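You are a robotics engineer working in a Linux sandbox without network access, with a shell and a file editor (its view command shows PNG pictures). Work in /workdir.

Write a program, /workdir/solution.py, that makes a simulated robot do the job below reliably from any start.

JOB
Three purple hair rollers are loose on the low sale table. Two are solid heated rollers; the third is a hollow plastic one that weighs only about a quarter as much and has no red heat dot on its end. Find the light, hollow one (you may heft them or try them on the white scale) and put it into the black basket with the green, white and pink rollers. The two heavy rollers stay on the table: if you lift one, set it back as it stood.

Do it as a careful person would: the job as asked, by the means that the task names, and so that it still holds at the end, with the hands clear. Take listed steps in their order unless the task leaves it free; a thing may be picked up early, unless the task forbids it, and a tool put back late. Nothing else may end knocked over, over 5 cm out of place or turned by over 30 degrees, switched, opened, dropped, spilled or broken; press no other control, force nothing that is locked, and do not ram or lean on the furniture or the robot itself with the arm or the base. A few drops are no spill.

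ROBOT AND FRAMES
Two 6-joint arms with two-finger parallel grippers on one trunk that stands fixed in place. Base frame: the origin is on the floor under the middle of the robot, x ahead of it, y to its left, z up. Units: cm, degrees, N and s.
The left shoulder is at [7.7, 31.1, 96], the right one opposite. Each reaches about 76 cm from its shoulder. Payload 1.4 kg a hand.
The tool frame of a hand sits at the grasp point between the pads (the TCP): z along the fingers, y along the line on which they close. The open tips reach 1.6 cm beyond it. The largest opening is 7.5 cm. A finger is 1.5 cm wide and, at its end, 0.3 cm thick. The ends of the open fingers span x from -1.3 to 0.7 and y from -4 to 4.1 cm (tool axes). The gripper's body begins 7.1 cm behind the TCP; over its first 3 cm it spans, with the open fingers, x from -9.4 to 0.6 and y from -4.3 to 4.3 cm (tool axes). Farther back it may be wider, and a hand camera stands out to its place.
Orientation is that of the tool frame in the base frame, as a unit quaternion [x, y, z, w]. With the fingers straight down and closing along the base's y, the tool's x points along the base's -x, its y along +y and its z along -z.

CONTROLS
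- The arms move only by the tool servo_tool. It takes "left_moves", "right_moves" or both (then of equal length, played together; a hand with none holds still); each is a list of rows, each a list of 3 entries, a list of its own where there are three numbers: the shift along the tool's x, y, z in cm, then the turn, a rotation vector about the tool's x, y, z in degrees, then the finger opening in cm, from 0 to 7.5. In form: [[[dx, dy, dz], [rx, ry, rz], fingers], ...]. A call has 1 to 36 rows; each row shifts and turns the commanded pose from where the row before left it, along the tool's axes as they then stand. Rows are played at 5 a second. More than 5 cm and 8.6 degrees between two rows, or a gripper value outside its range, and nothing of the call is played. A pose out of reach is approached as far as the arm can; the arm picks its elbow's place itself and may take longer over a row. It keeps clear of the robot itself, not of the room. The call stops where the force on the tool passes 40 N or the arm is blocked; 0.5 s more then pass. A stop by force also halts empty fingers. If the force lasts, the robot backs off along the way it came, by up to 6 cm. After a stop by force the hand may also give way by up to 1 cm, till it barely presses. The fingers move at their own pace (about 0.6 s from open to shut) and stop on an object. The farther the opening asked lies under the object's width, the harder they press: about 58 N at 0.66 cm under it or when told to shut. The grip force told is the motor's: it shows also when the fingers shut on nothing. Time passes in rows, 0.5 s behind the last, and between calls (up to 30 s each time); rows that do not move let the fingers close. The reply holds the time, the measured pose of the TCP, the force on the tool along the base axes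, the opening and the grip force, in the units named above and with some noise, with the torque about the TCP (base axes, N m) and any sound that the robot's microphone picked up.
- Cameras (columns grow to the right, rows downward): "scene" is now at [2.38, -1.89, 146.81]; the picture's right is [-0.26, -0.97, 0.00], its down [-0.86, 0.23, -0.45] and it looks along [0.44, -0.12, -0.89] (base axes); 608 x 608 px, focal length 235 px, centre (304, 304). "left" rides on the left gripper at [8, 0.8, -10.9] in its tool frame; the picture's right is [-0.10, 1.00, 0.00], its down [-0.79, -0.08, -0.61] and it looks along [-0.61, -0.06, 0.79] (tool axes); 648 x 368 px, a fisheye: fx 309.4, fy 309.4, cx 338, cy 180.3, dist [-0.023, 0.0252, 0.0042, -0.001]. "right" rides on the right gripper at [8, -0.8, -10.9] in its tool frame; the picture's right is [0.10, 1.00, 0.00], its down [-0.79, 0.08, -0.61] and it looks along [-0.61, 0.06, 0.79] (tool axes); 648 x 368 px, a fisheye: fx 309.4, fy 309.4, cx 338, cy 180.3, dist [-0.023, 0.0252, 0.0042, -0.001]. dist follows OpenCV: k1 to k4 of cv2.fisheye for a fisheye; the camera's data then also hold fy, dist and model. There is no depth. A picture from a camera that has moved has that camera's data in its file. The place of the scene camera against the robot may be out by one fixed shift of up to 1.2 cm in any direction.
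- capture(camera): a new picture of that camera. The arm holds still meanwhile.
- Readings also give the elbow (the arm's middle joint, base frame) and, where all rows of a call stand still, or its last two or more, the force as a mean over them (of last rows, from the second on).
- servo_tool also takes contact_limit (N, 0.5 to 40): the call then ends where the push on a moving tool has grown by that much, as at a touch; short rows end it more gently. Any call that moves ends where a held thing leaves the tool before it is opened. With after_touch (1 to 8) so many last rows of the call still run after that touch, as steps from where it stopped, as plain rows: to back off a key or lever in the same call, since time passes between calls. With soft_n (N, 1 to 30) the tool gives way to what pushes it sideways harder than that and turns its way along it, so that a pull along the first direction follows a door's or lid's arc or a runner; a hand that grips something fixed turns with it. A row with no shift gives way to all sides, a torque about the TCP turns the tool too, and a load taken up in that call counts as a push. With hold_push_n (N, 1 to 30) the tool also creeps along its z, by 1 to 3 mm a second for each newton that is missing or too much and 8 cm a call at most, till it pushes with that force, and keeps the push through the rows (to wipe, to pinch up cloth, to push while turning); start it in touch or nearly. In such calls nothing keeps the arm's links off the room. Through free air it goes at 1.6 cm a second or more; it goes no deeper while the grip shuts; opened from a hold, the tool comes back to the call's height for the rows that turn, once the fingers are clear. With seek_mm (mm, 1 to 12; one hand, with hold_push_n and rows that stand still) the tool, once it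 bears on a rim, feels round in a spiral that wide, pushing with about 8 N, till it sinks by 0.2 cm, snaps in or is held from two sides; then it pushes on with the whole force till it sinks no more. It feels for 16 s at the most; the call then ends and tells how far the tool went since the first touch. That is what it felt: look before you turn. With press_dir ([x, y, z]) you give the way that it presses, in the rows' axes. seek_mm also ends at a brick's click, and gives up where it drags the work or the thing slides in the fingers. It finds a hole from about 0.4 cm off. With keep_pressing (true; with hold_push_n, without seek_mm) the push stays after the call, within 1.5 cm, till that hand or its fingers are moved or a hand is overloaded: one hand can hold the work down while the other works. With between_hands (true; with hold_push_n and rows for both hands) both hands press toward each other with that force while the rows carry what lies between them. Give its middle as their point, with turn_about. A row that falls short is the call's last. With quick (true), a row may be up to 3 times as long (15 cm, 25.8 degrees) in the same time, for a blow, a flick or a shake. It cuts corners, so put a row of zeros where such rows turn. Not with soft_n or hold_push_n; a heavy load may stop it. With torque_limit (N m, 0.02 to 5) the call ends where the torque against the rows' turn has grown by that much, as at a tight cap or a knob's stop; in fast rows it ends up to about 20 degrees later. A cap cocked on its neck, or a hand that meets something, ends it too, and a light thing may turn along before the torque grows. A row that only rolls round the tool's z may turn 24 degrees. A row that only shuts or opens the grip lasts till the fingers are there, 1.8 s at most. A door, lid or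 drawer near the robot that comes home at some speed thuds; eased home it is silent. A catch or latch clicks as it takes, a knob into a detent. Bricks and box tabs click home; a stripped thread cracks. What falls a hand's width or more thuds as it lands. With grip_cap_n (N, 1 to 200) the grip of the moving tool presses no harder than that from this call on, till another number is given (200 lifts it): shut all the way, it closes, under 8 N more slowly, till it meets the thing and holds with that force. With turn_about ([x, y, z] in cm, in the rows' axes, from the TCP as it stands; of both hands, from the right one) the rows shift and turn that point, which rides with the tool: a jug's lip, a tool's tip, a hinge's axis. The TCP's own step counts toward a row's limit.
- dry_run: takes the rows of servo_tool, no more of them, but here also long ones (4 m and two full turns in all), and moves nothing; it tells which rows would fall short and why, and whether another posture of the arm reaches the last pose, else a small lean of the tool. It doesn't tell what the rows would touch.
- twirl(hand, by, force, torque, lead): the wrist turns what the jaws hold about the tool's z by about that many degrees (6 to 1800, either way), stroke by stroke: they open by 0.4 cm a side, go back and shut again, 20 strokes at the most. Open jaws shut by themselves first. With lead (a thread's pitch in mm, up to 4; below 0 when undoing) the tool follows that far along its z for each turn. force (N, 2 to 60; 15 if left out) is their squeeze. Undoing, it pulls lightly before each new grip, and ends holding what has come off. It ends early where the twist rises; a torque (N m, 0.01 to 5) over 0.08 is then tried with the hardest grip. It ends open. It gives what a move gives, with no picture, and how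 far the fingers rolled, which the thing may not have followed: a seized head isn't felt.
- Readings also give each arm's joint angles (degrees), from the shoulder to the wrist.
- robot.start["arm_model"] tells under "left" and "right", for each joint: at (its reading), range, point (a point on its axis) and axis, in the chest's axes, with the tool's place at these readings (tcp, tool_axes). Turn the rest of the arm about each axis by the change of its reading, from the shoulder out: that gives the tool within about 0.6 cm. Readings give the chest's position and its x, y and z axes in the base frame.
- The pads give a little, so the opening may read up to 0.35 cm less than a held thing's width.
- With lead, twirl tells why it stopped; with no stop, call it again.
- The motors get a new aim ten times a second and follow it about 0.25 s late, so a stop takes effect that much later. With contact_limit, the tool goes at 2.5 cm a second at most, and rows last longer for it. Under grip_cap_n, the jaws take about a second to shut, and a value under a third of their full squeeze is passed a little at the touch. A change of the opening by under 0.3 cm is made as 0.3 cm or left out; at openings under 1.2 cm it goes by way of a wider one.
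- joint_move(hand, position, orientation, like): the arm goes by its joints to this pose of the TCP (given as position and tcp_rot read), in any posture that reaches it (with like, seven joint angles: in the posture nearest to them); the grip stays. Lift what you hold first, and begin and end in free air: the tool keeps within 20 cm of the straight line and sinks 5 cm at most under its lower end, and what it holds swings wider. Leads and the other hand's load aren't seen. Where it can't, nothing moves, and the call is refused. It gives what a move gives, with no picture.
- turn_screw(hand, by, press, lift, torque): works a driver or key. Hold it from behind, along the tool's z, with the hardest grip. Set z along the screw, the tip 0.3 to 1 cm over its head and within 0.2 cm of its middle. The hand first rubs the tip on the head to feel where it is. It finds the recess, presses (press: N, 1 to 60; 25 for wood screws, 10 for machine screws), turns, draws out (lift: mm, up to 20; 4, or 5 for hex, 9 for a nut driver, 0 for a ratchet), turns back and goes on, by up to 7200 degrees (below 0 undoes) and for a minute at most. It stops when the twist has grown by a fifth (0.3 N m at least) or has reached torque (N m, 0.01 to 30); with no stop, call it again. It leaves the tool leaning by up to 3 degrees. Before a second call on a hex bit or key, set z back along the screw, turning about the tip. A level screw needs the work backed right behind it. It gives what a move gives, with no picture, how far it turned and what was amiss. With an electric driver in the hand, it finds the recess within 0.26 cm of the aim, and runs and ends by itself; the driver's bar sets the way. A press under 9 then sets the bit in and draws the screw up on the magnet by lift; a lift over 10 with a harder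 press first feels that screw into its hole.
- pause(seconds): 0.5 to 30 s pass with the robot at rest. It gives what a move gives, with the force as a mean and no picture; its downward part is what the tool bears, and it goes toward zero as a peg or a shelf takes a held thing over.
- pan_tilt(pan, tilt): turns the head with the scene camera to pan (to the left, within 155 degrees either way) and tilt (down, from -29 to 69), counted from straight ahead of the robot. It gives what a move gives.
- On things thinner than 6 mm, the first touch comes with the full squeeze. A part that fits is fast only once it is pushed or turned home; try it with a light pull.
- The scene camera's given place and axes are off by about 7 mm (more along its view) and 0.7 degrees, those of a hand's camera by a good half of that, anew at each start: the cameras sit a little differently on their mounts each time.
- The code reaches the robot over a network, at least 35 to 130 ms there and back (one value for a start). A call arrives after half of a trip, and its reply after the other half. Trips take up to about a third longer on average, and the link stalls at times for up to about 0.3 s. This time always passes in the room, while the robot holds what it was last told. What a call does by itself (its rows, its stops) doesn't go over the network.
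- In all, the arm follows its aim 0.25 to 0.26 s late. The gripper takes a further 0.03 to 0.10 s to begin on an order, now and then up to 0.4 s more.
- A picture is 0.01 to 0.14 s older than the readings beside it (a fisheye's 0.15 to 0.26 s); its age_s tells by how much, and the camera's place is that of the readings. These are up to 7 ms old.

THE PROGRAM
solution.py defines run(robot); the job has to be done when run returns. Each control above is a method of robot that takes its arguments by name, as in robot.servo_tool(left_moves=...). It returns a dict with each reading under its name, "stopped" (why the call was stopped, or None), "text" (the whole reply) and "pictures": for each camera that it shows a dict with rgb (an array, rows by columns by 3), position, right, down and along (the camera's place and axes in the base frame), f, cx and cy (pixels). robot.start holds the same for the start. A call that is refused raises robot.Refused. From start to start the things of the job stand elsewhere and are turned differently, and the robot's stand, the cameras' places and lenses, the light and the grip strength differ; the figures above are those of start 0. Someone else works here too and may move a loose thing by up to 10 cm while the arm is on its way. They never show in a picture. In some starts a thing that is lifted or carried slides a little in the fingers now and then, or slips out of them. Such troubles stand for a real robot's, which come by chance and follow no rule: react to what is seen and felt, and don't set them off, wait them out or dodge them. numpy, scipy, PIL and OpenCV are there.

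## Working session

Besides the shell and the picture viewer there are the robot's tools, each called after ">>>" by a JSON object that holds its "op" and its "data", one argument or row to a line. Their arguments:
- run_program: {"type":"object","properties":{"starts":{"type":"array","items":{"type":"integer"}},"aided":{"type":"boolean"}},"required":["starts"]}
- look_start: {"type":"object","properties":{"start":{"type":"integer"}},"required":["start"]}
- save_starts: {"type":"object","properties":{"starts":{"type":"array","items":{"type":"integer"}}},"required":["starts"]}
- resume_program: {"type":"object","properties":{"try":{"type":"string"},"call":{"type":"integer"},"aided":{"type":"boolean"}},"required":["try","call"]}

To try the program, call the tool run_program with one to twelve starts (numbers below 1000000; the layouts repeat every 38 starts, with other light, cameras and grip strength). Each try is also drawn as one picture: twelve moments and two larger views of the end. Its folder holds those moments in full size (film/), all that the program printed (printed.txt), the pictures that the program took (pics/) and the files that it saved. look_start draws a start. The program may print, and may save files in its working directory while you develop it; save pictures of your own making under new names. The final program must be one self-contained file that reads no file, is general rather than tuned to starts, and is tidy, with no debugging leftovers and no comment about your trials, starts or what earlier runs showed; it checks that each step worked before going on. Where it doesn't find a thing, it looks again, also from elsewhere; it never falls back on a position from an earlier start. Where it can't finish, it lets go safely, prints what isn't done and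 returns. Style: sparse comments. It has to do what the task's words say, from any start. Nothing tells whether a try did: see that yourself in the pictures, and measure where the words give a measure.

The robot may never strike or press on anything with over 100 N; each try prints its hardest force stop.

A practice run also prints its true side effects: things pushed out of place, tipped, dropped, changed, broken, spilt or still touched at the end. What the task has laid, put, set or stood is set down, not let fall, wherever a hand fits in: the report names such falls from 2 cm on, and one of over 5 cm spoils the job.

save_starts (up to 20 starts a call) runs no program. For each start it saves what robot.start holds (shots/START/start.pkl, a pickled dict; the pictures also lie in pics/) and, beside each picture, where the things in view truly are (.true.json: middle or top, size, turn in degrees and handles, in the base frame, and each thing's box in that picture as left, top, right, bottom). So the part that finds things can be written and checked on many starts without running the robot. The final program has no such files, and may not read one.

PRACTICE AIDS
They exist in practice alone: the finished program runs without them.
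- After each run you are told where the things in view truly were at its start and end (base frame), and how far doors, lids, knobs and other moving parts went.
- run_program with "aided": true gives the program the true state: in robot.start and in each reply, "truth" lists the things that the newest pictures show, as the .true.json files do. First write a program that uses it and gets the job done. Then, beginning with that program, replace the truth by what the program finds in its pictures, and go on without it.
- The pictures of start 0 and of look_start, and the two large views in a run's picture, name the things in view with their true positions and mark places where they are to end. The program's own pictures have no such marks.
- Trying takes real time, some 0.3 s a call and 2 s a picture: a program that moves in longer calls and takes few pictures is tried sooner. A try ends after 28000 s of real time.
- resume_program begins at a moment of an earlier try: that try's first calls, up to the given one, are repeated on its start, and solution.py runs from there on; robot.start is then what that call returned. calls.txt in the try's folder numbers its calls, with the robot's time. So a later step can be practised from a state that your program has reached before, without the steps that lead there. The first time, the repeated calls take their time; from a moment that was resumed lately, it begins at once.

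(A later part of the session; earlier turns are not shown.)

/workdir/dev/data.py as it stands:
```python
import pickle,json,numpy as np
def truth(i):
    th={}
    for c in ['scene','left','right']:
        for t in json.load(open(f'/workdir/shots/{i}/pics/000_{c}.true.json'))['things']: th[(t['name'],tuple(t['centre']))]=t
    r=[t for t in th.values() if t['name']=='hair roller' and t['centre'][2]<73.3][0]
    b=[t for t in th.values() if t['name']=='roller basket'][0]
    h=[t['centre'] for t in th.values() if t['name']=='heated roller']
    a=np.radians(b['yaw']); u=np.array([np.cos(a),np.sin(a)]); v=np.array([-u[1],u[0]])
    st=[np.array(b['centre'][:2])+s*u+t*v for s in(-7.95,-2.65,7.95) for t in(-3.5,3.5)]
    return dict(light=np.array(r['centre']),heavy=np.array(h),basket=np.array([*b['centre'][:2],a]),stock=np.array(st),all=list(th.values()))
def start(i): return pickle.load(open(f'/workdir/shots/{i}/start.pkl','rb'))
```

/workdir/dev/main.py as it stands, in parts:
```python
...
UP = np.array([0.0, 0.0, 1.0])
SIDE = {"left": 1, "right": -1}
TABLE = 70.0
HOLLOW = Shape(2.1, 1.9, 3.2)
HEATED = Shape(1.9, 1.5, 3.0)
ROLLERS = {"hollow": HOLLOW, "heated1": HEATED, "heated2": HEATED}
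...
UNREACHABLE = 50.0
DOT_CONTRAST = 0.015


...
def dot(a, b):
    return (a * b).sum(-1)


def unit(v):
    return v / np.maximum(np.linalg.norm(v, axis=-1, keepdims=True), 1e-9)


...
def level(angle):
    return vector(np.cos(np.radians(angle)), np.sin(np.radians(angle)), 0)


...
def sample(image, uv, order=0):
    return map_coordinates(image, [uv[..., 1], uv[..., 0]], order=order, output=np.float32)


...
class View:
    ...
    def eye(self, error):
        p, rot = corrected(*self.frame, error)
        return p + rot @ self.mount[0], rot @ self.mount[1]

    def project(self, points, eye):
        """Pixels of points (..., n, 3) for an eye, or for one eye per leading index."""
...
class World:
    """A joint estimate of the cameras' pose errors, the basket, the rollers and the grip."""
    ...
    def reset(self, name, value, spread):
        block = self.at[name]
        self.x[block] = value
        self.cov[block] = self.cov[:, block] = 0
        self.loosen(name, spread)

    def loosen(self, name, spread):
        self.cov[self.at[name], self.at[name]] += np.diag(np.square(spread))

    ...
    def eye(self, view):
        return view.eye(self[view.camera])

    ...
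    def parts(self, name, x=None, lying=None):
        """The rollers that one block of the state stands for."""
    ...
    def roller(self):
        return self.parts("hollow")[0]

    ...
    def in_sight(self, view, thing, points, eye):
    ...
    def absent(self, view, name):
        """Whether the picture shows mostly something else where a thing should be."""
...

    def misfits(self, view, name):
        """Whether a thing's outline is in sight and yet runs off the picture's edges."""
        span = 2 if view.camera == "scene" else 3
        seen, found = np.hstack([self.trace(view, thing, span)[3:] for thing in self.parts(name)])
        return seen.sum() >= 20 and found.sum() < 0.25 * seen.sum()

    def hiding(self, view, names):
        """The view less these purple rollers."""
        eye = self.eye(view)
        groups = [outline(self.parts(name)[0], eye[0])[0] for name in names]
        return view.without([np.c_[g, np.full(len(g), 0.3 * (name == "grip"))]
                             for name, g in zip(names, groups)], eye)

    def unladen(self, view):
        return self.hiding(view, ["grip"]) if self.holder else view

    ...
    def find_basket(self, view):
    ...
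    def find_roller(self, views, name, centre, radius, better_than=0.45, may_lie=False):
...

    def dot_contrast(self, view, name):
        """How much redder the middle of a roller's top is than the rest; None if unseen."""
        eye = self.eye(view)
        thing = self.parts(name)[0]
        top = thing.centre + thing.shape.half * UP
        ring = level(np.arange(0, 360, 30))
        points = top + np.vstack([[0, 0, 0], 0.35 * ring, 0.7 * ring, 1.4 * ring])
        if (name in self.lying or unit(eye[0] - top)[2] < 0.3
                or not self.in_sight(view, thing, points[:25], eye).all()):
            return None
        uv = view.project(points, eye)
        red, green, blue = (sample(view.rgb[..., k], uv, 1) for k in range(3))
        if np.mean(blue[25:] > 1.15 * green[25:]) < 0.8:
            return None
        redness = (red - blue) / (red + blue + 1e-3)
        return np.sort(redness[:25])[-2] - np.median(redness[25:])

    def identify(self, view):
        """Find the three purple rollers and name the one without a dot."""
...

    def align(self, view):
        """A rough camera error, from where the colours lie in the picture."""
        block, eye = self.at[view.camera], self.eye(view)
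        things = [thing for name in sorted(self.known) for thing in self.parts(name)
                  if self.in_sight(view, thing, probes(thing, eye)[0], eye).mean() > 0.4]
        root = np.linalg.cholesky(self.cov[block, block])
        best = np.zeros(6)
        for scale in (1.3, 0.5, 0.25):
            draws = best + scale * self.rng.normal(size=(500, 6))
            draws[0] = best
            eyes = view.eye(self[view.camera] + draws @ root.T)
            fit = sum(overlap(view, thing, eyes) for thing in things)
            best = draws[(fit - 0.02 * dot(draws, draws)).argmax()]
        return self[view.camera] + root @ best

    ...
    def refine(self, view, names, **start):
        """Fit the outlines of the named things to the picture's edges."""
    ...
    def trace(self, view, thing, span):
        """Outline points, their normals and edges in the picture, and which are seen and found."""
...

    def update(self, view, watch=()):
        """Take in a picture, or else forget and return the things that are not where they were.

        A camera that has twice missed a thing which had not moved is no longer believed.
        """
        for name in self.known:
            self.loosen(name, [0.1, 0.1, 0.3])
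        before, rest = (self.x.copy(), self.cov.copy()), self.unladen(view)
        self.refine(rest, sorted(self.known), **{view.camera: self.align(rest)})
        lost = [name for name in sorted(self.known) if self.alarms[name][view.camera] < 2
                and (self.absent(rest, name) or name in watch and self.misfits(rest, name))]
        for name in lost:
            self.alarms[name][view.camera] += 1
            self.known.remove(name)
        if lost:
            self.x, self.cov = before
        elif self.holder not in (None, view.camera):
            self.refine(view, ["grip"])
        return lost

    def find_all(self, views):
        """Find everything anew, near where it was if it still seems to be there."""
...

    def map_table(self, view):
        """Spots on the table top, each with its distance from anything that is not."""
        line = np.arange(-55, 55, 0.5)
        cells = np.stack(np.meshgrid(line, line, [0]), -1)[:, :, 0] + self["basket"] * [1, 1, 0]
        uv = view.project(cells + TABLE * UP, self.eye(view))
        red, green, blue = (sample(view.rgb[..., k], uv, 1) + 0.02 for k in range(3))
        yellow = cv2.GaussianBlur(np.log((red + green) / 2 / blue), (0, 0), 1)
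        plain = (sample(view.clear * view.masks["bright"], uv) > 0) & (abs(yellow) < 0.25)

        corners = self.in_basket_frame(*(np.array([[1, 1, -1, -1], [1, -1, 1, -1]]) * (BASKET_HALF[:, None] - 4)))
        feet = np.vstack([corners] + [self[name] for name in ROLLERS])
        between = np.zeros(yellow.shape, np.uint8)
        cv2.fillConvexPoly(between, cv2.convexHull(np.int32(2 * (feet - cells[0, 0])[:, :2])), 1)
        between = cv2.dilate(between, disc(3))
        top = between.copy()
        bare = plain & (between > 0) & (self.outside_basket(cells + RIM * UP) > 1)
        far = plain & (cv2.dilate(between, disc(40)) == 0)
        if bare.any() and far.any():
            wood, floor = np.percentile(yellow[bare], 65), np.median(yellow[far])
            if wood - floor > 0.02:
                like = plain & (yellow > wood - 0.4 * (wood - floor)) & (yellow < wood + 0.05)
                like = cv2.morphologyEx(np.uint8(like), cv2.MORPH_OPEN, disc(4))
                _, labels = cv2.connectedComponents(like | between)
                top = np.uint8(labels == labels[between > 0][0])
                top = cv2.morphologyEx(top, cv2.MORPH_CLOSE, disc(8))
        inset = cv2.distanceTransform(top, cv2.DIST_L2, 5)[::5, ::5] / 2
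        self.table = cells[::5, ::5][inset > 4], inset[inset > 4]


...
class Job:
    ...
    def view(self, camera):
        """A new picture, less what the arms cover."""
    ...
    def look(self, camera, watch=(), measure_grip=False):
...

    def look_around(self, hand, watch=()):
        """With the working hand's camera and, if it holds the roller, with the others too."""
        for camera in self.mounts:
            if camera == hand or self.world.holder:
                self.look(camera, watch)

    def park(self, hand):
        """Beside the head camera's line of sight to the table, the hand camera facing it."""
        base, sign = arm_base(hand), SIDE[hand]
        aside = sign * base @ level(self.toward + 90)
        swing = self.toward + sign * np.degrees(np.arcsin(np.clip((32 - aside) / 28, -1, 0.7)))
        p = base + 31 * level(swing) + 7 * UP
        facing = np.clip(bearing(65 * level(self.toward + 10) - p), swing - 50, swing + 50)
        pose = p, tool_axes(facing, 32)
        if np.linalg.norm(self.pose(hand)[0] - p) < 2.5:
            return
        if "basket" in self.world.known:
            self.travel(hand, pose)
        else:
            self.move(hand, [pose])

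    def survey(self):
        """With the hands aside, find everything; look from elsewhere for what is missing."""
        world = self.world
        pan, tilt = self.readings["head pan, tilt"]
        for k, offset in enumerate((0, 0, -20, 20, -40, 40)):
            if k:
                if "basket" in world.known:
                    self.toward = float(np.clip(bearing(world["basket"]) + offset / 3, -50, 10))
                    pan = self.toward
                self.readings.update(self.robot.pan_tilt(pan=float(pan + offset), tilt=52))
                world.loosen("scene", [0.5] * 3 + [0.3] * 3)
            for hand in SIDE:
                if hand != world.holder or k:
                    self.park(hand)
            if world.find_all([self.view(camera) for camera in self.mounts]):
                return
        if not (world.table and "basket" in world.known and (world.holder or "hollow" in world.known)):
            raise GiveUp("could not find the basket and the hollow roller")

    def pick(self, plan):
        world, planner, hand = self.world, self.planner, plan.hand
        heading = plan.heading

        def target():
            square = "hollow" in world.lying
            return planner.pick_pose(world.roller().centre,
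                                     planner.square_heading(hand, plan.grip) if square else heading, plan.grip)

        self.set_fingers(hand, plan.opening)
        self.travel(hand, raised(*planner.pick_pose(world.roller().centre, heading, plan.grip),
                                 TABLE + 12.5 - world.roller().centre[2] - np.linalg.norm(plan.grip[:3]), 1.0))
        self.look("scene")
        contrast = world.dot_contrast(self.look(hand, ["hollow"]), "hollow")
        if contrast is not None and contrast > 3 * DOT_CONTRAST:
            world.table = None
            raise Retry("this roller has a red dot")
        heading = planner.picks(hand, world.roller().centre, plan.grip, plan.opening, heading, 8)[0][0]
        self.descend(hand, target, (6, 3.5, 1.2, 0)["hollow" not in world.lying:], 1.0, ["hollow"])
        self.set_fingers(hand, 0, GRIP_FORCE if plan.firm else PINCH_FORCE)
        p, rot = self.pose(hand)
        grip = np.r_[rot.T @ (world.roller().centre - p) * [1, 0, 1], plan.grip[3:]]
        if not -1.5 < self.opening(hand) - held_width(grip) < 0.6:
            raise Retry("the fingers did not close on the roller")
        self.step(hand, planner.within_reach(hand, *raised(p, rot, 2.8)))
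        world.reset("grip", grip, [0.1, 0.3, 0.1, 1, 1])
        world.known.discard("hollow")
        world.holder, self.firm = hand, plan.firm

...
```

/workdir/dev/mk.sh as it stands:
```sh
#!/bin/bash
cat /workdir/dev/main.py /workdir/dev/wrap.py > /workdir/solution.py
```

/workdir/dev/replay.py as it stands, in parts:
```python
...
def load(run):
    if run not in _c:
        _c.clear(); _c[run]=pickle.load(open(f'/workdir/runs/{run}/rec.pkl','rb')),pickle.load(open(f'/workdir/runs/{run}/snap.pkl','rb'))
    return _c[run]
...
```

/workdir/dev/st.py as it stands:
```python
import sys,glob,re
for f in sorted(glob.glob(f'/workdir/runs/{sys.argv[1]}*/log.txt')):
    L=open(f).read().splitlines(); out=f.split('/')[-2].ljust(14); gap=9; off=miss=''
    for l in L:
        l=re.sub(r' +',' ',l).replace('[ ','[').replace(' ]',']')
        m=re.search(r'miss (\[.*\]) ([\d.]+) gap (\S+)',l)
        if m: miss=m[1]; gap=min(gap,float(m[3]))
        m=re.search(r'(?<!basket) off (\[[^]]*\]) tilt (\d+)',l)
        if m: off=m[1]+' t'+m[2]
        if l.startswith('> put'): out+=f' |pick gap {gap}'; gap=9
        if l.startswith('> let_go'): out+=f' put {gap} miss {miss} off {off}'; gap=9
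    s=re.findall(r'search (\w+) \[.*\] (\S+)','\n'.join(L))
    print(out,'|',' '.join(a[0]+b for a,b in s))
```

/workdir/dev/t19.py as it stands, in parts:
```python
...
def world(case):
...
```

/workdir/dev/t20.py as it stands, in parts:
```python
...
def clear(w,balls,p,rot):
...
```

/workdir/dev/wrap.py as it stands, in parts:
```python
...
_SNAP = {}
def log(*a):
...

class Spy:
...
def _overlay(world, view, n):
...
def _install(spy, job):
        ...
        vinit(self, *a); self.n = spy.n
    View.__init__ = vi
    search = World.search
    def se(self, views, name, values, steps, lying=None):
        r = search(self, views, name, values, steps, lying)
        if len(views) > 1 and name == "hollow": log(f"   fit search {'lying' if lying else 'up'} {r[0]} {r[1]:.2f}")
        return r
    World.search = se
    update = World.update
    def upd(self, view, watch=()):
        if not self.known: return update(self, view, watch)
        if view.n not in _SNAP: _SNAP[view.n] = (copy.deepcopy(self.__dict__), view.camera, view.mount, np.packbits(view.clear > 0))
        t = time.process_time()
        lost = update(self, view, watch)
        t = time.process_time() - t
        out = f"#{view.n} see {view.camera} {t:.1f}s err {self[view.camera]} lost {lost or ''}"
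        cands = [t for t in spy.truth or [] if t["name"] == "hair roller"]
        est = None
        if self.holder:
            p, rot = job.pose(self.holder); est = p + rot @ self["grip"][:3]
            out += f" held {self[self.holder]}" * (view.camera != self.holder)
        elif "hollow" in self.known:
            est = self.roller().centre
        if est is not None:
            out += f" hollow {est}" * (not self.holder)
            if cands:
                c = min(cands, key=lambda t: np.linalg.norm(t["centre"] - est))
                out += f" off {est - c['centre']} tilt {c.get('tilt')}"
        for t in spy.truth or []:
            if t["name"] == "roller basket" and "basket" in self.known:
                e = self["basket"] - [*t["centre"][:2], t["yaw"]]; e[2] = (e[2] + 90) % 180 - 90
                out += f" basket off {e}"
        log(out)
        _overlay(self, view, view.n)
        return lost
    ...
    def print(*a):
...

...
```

View /workdir/pics/sheet.png

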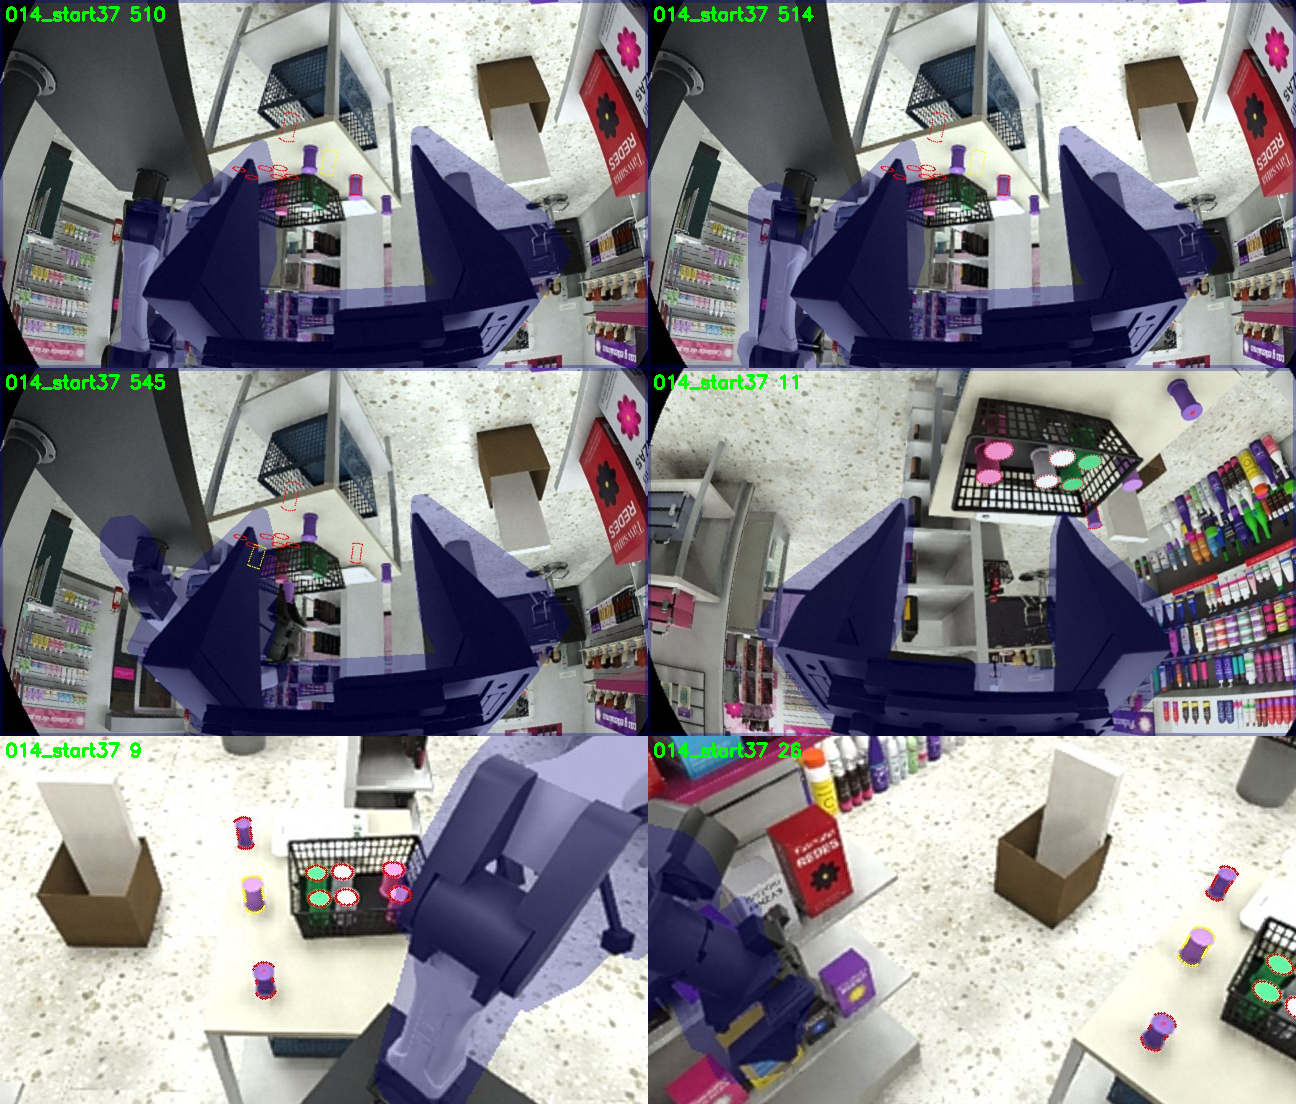

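```bash
cd /workdir/dev; cat > t23.py <<'E'
import glob,sys,numpy as np,replay as R,main as M
for run in sorted(glob.glob('/workdir/runs/014*')):
    run=run.split('/')[-1]
    try: rec,snap=R.load(run)
    except Exception as e: print(run,e); continue
    out=[]
    for n in sorted(snap):
        w,v=R.get(run,n)
        if v.camera=='scene' or v.frame[0][2]<98: continue
        rest=w.unladen(v)
        w.update(v)
        if not w.known: continue
        seen,found=np.hstack([w.trace(rest,t,3)[3:] for k in w.known for t in w.parts(k)])
        out.append(f"{v.camera[0]}{found.sum()}/{seen.sum()}")
    print(run,' '.join(out))
E
python t23.py; for f in /workdir/runs/01[1-4]*/log.txt; do echo -n "$(basename $(dirname $f)) picks $(grep -c '^> pick' $f): "; grep dot_contrast $f | awk '{printf "%s ", $4}'; echo; done
```

```text
014_start1 l184/193 r142/145 r130/133 r131/133 r131/133 l200/203 r162/165 l156/157 l153/154 l142/146 l140/143 l132/139 l180/185 r186/187
014_start2 l196/200 r127/134 r122/135 r121/134 r123/135 l176/179 r155/168 l105/110 l104/108 l86/88 l79/81 l77/78 l159/162 r144/155
014_start21 l143/145 r202/202 r129/130 r130/131 r130/130 l154/154 r171/176 l118/118 l118/118 l118/118 l118/118 l109/116 l118/118 r192/197
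014_start26 l200/203 r82/86 l167/168 r76/80 l148/153 l147/153 l137/145 l114/122 l104/110 l181/183 r122/129
014_start27 l182/191 r109/111 r99/100 r97/100 r99/100 l190/196 r126/127 l148/151 l153/155 l142/145 l130/133 l126/129 l183/189 r136/139
014_start28 l119/127 r202/209 l98/102 r186/193 l84/88 l81/81 l72/72 l72/72 l72/72 l102/106 r216/224
014_start31 l193/200 r130/135 r114/119 r115/119 r115/119 r115/119 l209/211 r143/148 l156/158 l157/158 l145/146 l135/138 l130/135 l188/192 r121/130
014_start32 l171/173 r193/199 r165/171 r162/171 r151/156 r125/132 r120/127 r130/137 r132/137 r120/127 l174/179 r203/209
014_start33 l192/197 r203/210 l137/141 l137/141 l122/125 l116/119 l114/118 l175/181 r203/205
014_start37 l11/29 r123/125 l39/59 r138/140 l35/60 r18/18 l44/61 r138/140 l31/61 r10/10 l2/60 l1/60 l1/59 r119/120 r138/140 l8/96 l7/95 l7/95 l7/95 l0/95 l7/95 r193/196
011_start10 picks 2: -0.003 0.171 0.300 0.002 0.004 
011_start11 picks 1: -0.002 0.227 0.150 0.002 
011_start12 picks 2: -0.004 0.177 0.110 0.005 
011_start13 picks 3: -0.007 0.198 0.143 0.002 
011_start14 picks 3: -0.005 0.291 0.173 0.003 
011_start15 picks 2: -0.005 0.134 0.084 0.003 
011_start16 picks 1: -0.004 0.143 0.070 
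011_start18 picks 5: -0.003 0.106 0.182 
011_start19 picks 1: -0.004 0.109 0.195 0.002 
011_start3 picks 2: -0.003 0.286 0.146 0.001 
011_start5 picks 1: -0.003 0.100 0.190 0.001 
011_start7 picks 2: 0.001 0.137 0.201 0.005 
012_start20 picks 4: -0.005 0.110 0.045 
012_start22 picks 4: -0.001 0.188 0.096 
012_start24 picks 3: -0.002 0.228 0.132 
012_start25 picks 5: -0.000 0.191 0.310 0.003 0.133 
013_start20 picks 5: -0.006 0.044 0.104 
013_start25 picks 5: 0.000 0.202 0.281 
013_start29 picks 5: -0.001 0.255 0.120 
013_start30 picks 5: -0.001 0.144 0.248 
014_start1 picks 2: 0.002 0.207 0.130 0.004 0.002 
014_start2 picks 2: -0.003 0.062 0.112 0.002 
014_start21 picks 2: -0.012 0.022 0.072 0.003 0.002 
014_start26 picks 2: -0.006 0.078 0.112 0.000 
014_start27 picks 2: -0.004 0.264 0.171 0.002 
014_start28 picks 2: -0.005 0.075 0.287 0.001 
014_start31 picks 2: -0.004 0.067 0.174 -0.000 
014_start32 picks 1: -0.009 0.091 0.038 0.002 
014_start33 picks 1: -0.000 0.167 0.312 0.002 
014_start37 picks 1: -0.004 -0.005 0.133 0.000 0.018 0.136 0.003 0.044 0.146 0.110 0.001 0.031 -0.001 0.074 0.213 -0.005 0.037 0.159 0.003 
```

```bash
cd /workdir/dev; cat > t24.py <<'E'
import glob,sys,numpy as np,replay as R,main as M
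for run in sorted(glob.glob('/workdir/runs/014*')):
    run=run.split('/')[-1]
    rec,snap=R.load(run)
    ns=sorted(snap)[:3]
    w,_=R.get(run,ns[0])
    views=[R.get(run,n)[1] for n in ns]
    if '37' in run:
        w.identify(views[0])
    for v in views: w.update(v)
    out=[]
    for name in M.ROLLERS:
        s=name[:3]
        for v in views:
            c=w.dot_contrast(v,name); t=w.parts(name)[0]; d=w.eye(v)[0]-t.centre-3*M.UP
            res=v.picture['f']/np.linalg.norm(d)*np.sqrt(M.unit(d)[2])
            s+=f" {v.camera[0]}{res:.1f}:{'  -   ' if c is None else f'{c:6.3f}'}"
        out.append(s)
    print(run[9:].ljust(3),' | '.join(out))
E
python t24.py
```

```text
1   hol s2.6:-0.001 l4.0:-0.002 r2.3:-0.004 | hea s2.4: 0.153 l3.4: 0.223 r2.0: 0.059 | hea s2.8: 0.192 l4.8: 0.394 r2.4:  -   
2   hol s2.4:-0.005 l3.7:-0.001 r2.7:  -    | hea s2.1: 0.067 l3.2: 0.139 r2.2: 0.054 | hea s2.5: 0.116 l4.5: 0.269 r2.6:  -   
21  hol s2.1:-0.009 l3.6: 0.001 r3.1:-0.003 | hea s1.8: 0.028 l2.7: 0.089 r2.8:  -    | hea s2.2: 0.062 l4.1: 0.274 r3.3: 0.208
26  hol s2.3:-0.001 l4.2: 0.001 r2.7:  -    | hea s2.0: 0.091 l3.4: 0.174 r2.1:  -    | hea s2.1: 0.105 l3.8: 0.203 r2.4:  -   
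27  hol s2.5:-0.003 l4.0: 0.001 r2.4:-0.002 | hea s2.4: 0.169 l3.5: 0.216 r2.3:  -    | hea s2.8: 0.247 l4.5: 0.358 r2.9:  -   
28  hol s2.3:-0.008 l2.1: 0.004 r2.8:-0.004 | hea s2.0: 0.083 l1.7: 0.008 r2.5:  -    | hea s3.0: 0.240 l3.1: 0.194 r3.9: 0.283
31  hol s2.1:-0.003 l3.8:-0.001 r2.1:-0.006 | hea s1.9: 0.066 l3.0: 0.173 r1.9:  -    | hea s2.3: 0.174 l4.4: 0.372 r2.3: 0.108
32  hol s2.1:-0.010 l4.1: 0.001 r2.7:  -    | hea s1.7: 0.033 l2.8:  -    r2.2: 0.083 | hea s2.4: 0.089 l5.7: 0.381 r3.0: 0.141
33  hol s3.2: 0.002 l5.2:-0.001 r2.7:-0.001 | hea s2.5: 0.156 l3.6: 0.214 r2.1:  -    | hea s3.4: 0.246 l5.0: 0.326 r3.3: 0.252
37  hol s2.1: 0.001 l2.0:-0.008 r3.3:-0.001 | hea s1.7: 0.025 l1.6:  -    r2.4: 0.118 | hea s2.5: 0.129 l2.7: 0.100 r4.5: 0.374
```

```bash
cd /workdir/dev; cp main.py main_v4.py; python - <<'E'
s=open('main.py').read()
def rep(a,b,n=1):
    global s
    assert s.count(a)==n,(s.count(a),a)
    s=s.replace(a,b)
def between(a,b,new):
    global s
    i=s.index(a); j=s.index(b,i); s=s[:i]+new+s[j:]
rep('DOT_CONTRAST = 0.015\n','CLEAR_DOT = 0.04\n')
between('    def misfits(self','    def hiding(','''    def tally(self, view, names):
        """How many outline points are in sight, and how many of them lie on an edge."""
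        span = 2 if view.camera == "scene" else 3
        return np.hstack([self.trace(view, thing, span)[3:]
                          for name in names for thing in self.parts(name)]).sum(1)

    def misfits(self, view, name):
        seen, found = self.tally(view, [name])
        return seen >= 20 and found < 0.25 * seen

''')
between('    def dot_contrast(','    def align(','''    def dot_score(self, view, name):
        """Above 0 for a red dot on a roller's top, below 0 for none; the farther the surer."""
        eye = self.eye(view)
        thing = self.parts(name)[0]
        top = thing.centre + thing.shape.half * UP
        ring = level(np.arange(0, 360, 30))
        points = top + np.vstack([[0, 0, 0], 0.35 * ring, 0.7 * ring, 1.4 * ring])
        ray = eye[0] - top
        if (name in self.lying or unit(ray)[2] < 0.3
                or not self.in_sight(view, thing, points[:25], eye).all()):
            return 0
        uv = view.project(points, eye)
        red, green, blue = (sample(view.rgb[..., k], uv, 1) for k in range(3))
        if np.mean(blue[25:] > 1.15 * green[25:]) < 0.8:
            return 0
        redness = (red - blue) / (red + blue + 1e-3)
        pixels_per_cm2 = view.picture["f"] ** 2 / dot(ray, ray) * unit(ray)[2]
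        return np.sort(redness[:25])[-2] - np.median(redness[25:]) - 0.004 * min(pixels_per_cm2, 15)

    def identify(self, views):
        """Name the roller without a dot the hollow one, if the pictures tell."""
        scores = np.array([sum(self.dot_score(view, name) for view in views) for name in ROLLERS])
        order = scores.argsort()
        if scores[order[0]] > min(CLEAR_DOT / 2, scores[order[1]] - CLEAR_DOT):
            return False
        places = [self[name] for name in ROLLERS]
        for name, k in zip(ROLLERS, order):
            self.reset(name, places[k], [2, 2, 20])
        return True

''')
between('    def update(self','    def map_table(','''    def fit(self, view):
        """Fit all that is known to a picture; gives the estimate as it was before."""
        for name in self.known:
            self.loosen(name, [0.1, 0.1, 0.3])
        before = self.x.copy(), self.cov.copy()
        self.refine(view, sorted(self.known), **{view.camera: self.align(view)})
        return before

    def update(self, view, watch=()):
        """Take in a picture, or else forget and return the things that are not where they were.

        A camera that has twice missed a thing which had not moved is no longer believed.
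        """
        rest = self.unladen(view)
        before = self.fit(rest)
        lost = [name for name in sorted(self.known) if self.alarms[name][view.camera] < 2
                and (self.absent(rest, name) or name in watch and self.misfits(rest, name))]
        for name in lost:
            self.alarms[name][view.camera] += 1
            self.known.remove(name)
        if lost:
            self.x, self.cov = before
        elif self.holder not in (None, view.camera):
            self.refine(view, ["grip"])
        return lost

    def agrees(self, view):
        """Take in a picture from a hand that stands by, but only if it fits well."""
        rest = self.unladen(view)
        before = self.fit(rest)
        seen, found = self.tally(rest, self.known)
        if found < max(30, 0.75 * seen):
            self.x, self.cov = before
            return False
        if self.holder not in (None, view.camera):
            self.refine(view, ["grip"])
        return True

    def take_in(self, scene, *others):
        """The views that fit, less the held roller."""
        self.update(scene, ["basket"])
        if "basket" not in self.known and not self.find_basket(self.unladen(scene)):
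            return []
        return [self.unladen(view) for view in (scene, *filter(self.agrees, others))]

    def find_first(self, views):
        self.known.clear()
        if not self.find_basket(views[0]):
            return False
        for name in [*ROLLERS, *ROLLERS]:
            if not self.find_roller(views[:1], name, self["basket"], 48, 0.35):
                return False
        trial = copy.deepcopy(self)
        fitting = trial.take_in(*views)
        if trial.known != self.known or not trial.identify(fitting):
            return False
        for name in ("basket", *ROLLERS):
            self.x[self.at[name]] = trial[name]
        self.take_in(*views)
        if trial.known != self.known:
            return False
        self.map_table(views[0])
        return True

    def find_again(self, views):
        """Find everything anew: near where it was, or else anywhere."""
        rollers = [name for name in ROLLERS if name != "hollow" or not self.holder]
        for name in self.known:
            self.loosen(name, [0.7, 0.7, 3])
        fitting = self.take_in(*views)
        if not fitting:
            return False
        for name in sorted(self.known.intersection(rollers)):
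            if not self.find_roller(fitting, name, self[name], 3, 0.35, may_lie=True):
                self.known.remove(name)
        for name in sorted(set(rollers) - self.known):
            self.find_roller(fitting, name, self[name], 50 if name == "hollow" else 12, may_lie=True)
        self.take_in(*views)
        return self.known == {"basket", *rollers}

''')
between('    def look_around(','    def park(','''    def look_around(self, hand, watch=()):
        """With the working hand's camera and, if it holds the roller, with the others too."""
        self.look(hand, watch)
        if self.world.holder:
            self.look("scene", watch)
            self.world.agrees(self.view(OTHER[hand]))

''')
rep('SIDE = {"left": 1, "right": -1}\n','SIDE = {"left": 1, "right": -1}\nOTHER = {"left": "right", "right": "left"}\n')
rep('''            if world.find_all([self.view(camera) for camera in self.mounts]):
''','''            find = world.find_again if world.table else world.find_first
            if find([self.view(camera) for camera in self.mounts]):
''')
rep('if hand != world.holder or k:','if hand != world.holder or k > 1:')
rep('''        contrast = world.dot_contrast(self.look(hand, ["hollow"]), "hollow")
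        if contrast is not None and contrast > 3 * DOT_CONTRAST:
''','''        if world.dot_score(self.look(hand, ["hollow"]), "hollow") > CLEAR_DOT:
''')
open('main.py','w').write(s)
E
grep -n "find_all\|dot_contrast\|DOT_CONTRAST\|\.identify" *.py | grep -v main_v; cat t10.py; python st.py 014
```

```text
main.py:775:        if trial.known != self.known or not trial.identify(fitting):
t21.py:8:        out+=' | '+v.camera[0]+' '.join(f(w.dot_contrast(v,name)) for name in M.ROLLERS)
t24.py:9:        w.identify(views[0])
t24.py:15:            c=w.dot_contrast(v,name); t=w.parts(name)[0]; d=w.eye(v)[0]-t.centre-3*M.UP
t9.py:13:    orig=w.dot_contrast; cs=[]
t9.py:14:    w.dot_contrast=lambda v,n:(cs.append(orig(v,n)),cs[-1])[1]
t9.py:15:    ok=w.identify(v)
wrap.py:101:    trace(World, "dot_contrast", lambda r: r is not None and f"{r:.3f}")
import main as M, numpy as np, time, sys, pickle
from data import *
np.set_printoptions(suppress=True,precision=1,linewidth=160)
class Fake:
    def __init__(s,st): s.start=st
    def capture(s,camera): return {'pictures':{camera:s.start['pictures'][camera]}}
def setup(i):
    st=start(i);T=truth(i); j=M.Job(Fake(st)); w=j.world
    w.reset('basket',[*T['basket'][:2],np.degrees(T['basket'][2])],[1,1,1]); w.known={'basket',*M.ROLLERS}
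    w.reset('hollow',[*T['light'][:2],0],[1,1,1])
    for n,c in zip(('heated1','heated2'),T['heavy']): w.reset(n,[*c[:2],0],[1,1,1])
    v=j.view('scene'); v.clear[:]=1
    w.map_table(v)
    return j,w,T
def chain(j,w):
    out=''
    for k in range(3):
        t=time.time(); p=j.planner.plan(0.3+k); t1=time.time()-t
        w.reset('grip',p.grip,[1]*5)
        pl,c=j.planner.place(p.hand,p.firm)
        out+=f' | {p.hand[0]} c={p.cost:.2f} tilt {p.grip[3]:.0f}/{p.grip[4]:.0f} d {3.2-np.linalg.norm(p.grip[:3]):.1f} op {p.opening} {t1:.0f}s -> {pl} {c:.2f}'
        if p.cost>25: break
        f=w.in_basket_frame(pl[0],pl[1])
        if w.outside_basket(f)<0: break
        w.reset('hollow',[f[0],f[1],pl[2]+p.grip[4]],[1,1,1])
    return out
if __name__=='__main__':
  for i in map(int,sys.argv[1:]) if len(sys.argv)>1 else range(38):
    j,w,T=setup(i)
    print(i,chain(j,w),flush=True)
014_start1     |pick gap 3.02 put 3.08 miss [0.14 -0.12 0.24] off [0. -0.55 0.05] t0 |pick gap 3.02 put 0.46 miss [0.28 -0.15 0.07] off [-0.38 -0.39 0.06] t3 | u3.00 l0.88 u1.54 l0.67
014_start2     |pick gap 1.25 put 2.2 miss [0.04 0.07 0.1] off [0.17 -0.08 -0.07] t1 |pick gap 2.99 put 0.79 miss [-0.22 -0.24 -0.17] off [-0.02 0.08 -0.04] t0 | u2.88 l0.93 u1.42 l0.90
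014_start21    |pick gap 3.04 put 3.09 miss [0.14 -0.07 -0.05] off [-0.39 -0.36 -0.07] t0 |pick gap 2.15 put 0.74 miss [0.26 -0.12 0.19] off [-0.07 0.49 0.16] t1 | u2.62 l0.97 u1.05 l1.06
014_start26    |pick gap 2.23 put 0.98 miss [0.05 0.24 0.05] off [0.5 -0.19 -0.14] t1 | u3.00 l1.00 u1.30 l0.49
014_start27    |pick gap 3.02 put 3.0 miss [-0.08 0.29 0.08] off [-0.27 -0.78 -0.11] t1 |pick gap 2.23 put 0.94 miss [0.34 0.09 0.33] off [-0.46 -0.61 -0.16] t0 | u2.87 l1.01 u1.78 l0.57
014_start28    |pick gap 2.93 put 1.37 miss [-0.14 0.09 -0.06] off [-0.44 -0.02 -0.02] t0 | u2.88 l1.23 u1.74 l1.20
014_start31    |pick gap 1.81 put 1.68 miss [0.21 -0.06 0.07] off [0.42 0.09 0.12] t2 |pick gap 2.14 put 1.02 miss [0.11 0.07 0.07] off [0.21 0.07 0.11] t1 | u3.00 l1.16 u1.71 l0.51
014_start32    |pick gap 3.03 put 0.66 miss [-0.11 -0.14 -0.11] off [-0.32 -0.26 0.01] t3 | u1.64 l0.94
014_start33    |pick gap 2.97 put 0.7 miss [-0.13 0.07 -0.13] off [-0.28 0.21 -0.12] t2 | u1.02 l0.47
014_start37    |pick gap 2.02 |pick gap 3.36 put 1.4 miss [0.05 -0.08 0.07] off [-1.44 -1.58 0.04] t2 | u1.06 l1.24
```

```bash
cd /workdir/dev; cat > ed.py <<'E'
s=open('/workdir/dev/main.py').read()
def rep(a,b,n=1):
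    global s
    assert s.count(a)==n,(s.count(a),a)
    s=s.replace(a,b)
def between(a,b,new):
    global s
    i=s.index(a); j=s.index(b,i); s=s[:i]+new+s[j:]
def save(): open('/workdir/dev/main.py','w').write(s)
E
python - <<'E'
from ed import *
between('    def find_first(','    def map_table(','''    def find_first(self, views):
        self.known.clear()
        if not (self.find_basket(views[0]) and all(self.find_roller(views[:1], name, self["basket"], 48, 0.35)
                                                   for name in [*ROLLERS, *ROLLERS])):
            return False
        self.identify(views[:1])
        if not self.identify(self.take_in(*views)):
            return False
        self.take_in(*views)
        self.map_table(views[0])
        return self.known == {"basket", *ROLLERS}

    def find_again(self, views):
        """Find everything anew: near where it was, or else farther off."""
        for name in self.known:
            self.loosen(name, [0.7, 0.7, 3])
        fitting = self.take_in(*views)
        if not fitting:
            return False
        rollers = sorted(name for name in ROLLERS if name != "hollow" or not self.holder)
        for name in rollers:
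            if name == "hollow" and name not in self.known:
                continue
            if not self.find_roller(fitting, name, self[name], 3, 0.35, may_lie=True):
                self.known.discard(name)
        for name in rollers:
            if name not in self.known:
                self.find_roller(fitting, name, self["basket"], 50, may_lie=True)
        self.take_in(*views)
        if self.identify(fitting):
            self.take_in(*views)
        return self.known == {"basket", *rollers}

''')
between('    def identify(','    def align(','''    def identify(self, views):
        """Name the roller without a dot the hollow one, if the pictures tell."""
        if not self.known.issuperset(ROLLERS):
            return False
        scores = {name: sum(self.dot_score(view, name) for view in views) for name in ROLLERS}
        order = sorted(ROLLERS, key=scores.get)
        if scores[order[0]] > min(CLEAR_DOT / 2, scores[order[1]] - CLEAR_DOT):
            return False
        places = [self[old] for old in order]
        for name, place in zip(ROLLERS, places):
            self.reset(name, place, [1, 1, 10])
        self.lying = {name for name, old in zip(ROLLERS, order) if old in self.lying}
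        return True

''')
save()
w=open('wrap.py').read()
w=w.replace('''    trace(World, "dot_contrast", lambda r: r is not None and f"{r:.3f}")\n''','''    ident = World.identify
    def idn(self, views):
        r = ident(self, views)
        if self.known.issuperset(ROLLERS): log(f"< identify {r}", *[f"{sum(self.dot_score(v, n) for v in views):.3f}" for n in ROLLERS])
        return r
    World.identify = idn
    agrees = World.agrees
    def ag(self, view):
        if view.n not in _SNAP: _SNAP[view.n] = (copy.deepcopy(self.__dict__), view.camera, view.mount, np.packbits(view.clear > 0))
        r = agrees(self, view)
        log(f"#{view.n} idle {view.camera} err {self[view.camera]} {'ok' if r else 'REJECTED'}" + report(self, view))
        _overlay(self, view, view.n)
        return r
    World.agrees = ag
''')
a=w.index('        out = f"#{view.n} see'); b=w.index('        log(out)')
body=w[a:b].split('\n',1)[1]
w=w[:a]+'''        log(f"#{view.n} see {view.camera} {t:.1f}s err {self[view.camera]} lost {lost or ''}" + report(self, view))\n'''+w[b+len('        log(out)\n'):]
w=w.replace('    update = World.update\n','    def report(self, view):\n        out = ""\n'+body+'        return out\n    update = World.update\n')
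open('wrap.py','w').write(w)
E
sed -n 60,125p wrap.py; cat data.py; ls /workdir/shots | tr '\n' ' '
```

```text
    World.search = se
    def report(self, view):
        out = ""
        cands = [t for t in spy.truth or [] if t["name"] == "hair roller"]
        est = None
        if self.holder:
            p, rot = job.pose(self.holder); est = p + rot @ self["grip"][:3]
            out += f" held {self[self.holder]}" * (view.camera != self.holder)
        elif "hollow" in self.known:
            est = self.roller().centre
        if est is not None:
            out += f" hollow {est}" * (not self.holder)
            if cands:
                c = min(cands, key=lambda t: np.linalg.norm(t["centre"] - est))
                out += f" off {est - c['centre']} tilt {c.get('tilt')}"
        for t in spy.truth or []:
            if t["name"] == "roller basket" and "basket" in self.known:
                e = self["basket"] - [*t["centre"][:2], t["yaw"]]; e[2] = (e[2] + 90) % 180 - 90
                out += f" basket off {e}"
        return out
    update = World.update
    def upd(self, view, watch=()):
        if not self.known: return update(self, view, watch)
        if view.n not in _SNAP: _SNAP[view.n] = (copy.deepcopy(self.__dict__), view.camera, view.mount, np.packbits(view.clear > 0))
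        t = time.process_time()
        lost = update(self, view, watch)
        t = time.process_time() - t
        log(f"#{view.n} see {view.camera} {t:.1f}s err {self[view.camera]} lost {lost or ''}" + report(self, view))
        _overlay(self, view, view.n)
        return lost
    World.update = upd
    def trace(cls, name, show=lambda r: ""):
        f = getattr(cls, name)
        def g(self, *a, **k):
            t = time.process_time()
            if cls is Job: log(f"> {name}", *[x for x in a if isinstance(x, str)])
            r = f(self, *a, **k)
            if show(r): log(f"< {name} {time.process_time()-t:.1f}s {show(r)}")
            return r
        setattr(cls, name, g)
    trace(Planner, "plan", lambda p: f"{p.hand} cost {p.cost:.2f} grip {p.grip} heading {p.heading:.0f} op {p.opening}")
    trace(Planner, "route", lambda w: " ".join(str(p) for p, _ in w))
    trace(Planner, "place", lambda r: f"{r[0]} cost {r[1]:.2f}")
    ident = World.identify
    def idn(self, views):
        r = ident(self, views)
        if self.known.issuperset(ROLLERS): log(f"< identify {r}", *[f"{sum(self.dot_score(v, n) for v in views):.3f}" for n in ROLLERS])
        return r
    World.identify = idn
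    agrees = World.agrees
    def ag(self, view):
        if view.n not in _SNAP: _SNAP[view.n] = (copy.deepcopy(self.__dict__), view.camera, view.mount, np.packbits(view.clear > 0))
        r = agrees(self, view)
        log(f"#{view.n} idle {view.camera} err {self[view.camera]} {'ok' if r else 'REJECTED'}" + report(self, view))
        _overlay(self, view, view.n)
        return r
    World.agrees = ag
    trace(World, "measure_grip", lambda r: f"{job.world['grip']}")
    for name in ("pick", "put", "survey", "back_off", "let_go"):
        trace(Job, name)
    move = Job.move
    def mv(self, hand, waypoints, *a, **k):
        move(self, hand, waypoints, *a, **k)
        p, rot = self.pose(hand)
        gap = self.planner.clearance(np.vstack(hand_parts(hand, self.opening(hand))), p[None], rot[None], ("hollow",))[0]
        log(f"   miss {p - waypoints[-1][0]} {np.linalg.norm(turn_between(rot, waypoints[-1][1])):.1f} gap {gap:.2f}")
import pickle,json,numpy as np
def truth(i):
    th={}
    for c in ['scene','left','right']:
        for t in json.load(open(f'/workdir/shots/{i}/pics/000_{c}.true.json'))['things']: th[(t['name'],tuple(t['centre']))]=t
    r=[t for t in th.values() if t['name']=='hair roller' and t['centre'][2]<73.3][0]
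    b=[t for t in th.values() if t['name']=='roller basket'][0]
    h=[t['centre'] for t in th.values() if t['name']=='heated roller']
    a=np.radians(b['yaw']); u=np.array([np.cos(a),np.sin(a)]); v=np.array([-u[1],u[0]])
    st=[np.array(b['centre'][:2])+s*u+t*v for s in(-7.95,-2.65,7.95) for t in(-3.5,3.5)]
    return dict(light=np.array(r['centre']),heavy=np.array(h),basket=np.array([*b['centre'][:2],a]),stock=np.array(st),all=list(th.values()))
def start(i): return pickle.load(open(f'/workdir/shots/{i}/start.pkl','rb'))
0 1 10 11 12 13 14 15 16 17 18 19 2 20 21 22 23 24 25 26 27 28 29 3 30 31 32 33 34 35 36 37 4 5 6 7 8 9 
```

```bash
cd /workdir/dev; python - <<'E'
from ed import *
rep('''        order = sorted(ROLLERS, key=scores.get)
        if scores[order[0]] > min(CLEAR_DOT / 2, scores[order[1]] - CLEAR_DOT):
            return False
''','''        plain, second, _ = sorted(ROLLERS, key=scores.get)
        if scores[plain] > min(CLEAR_DOT / 2, scores[second] - CLEAR_DOT):
            return False
        order = sorted(ROLLERS, key=lambda name: name != plain)
''')
save()
E
./mk.sh; python -c "import ast;ast.parse(open('/workdir/solution.py').read())"
```

```text
(no output)
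```

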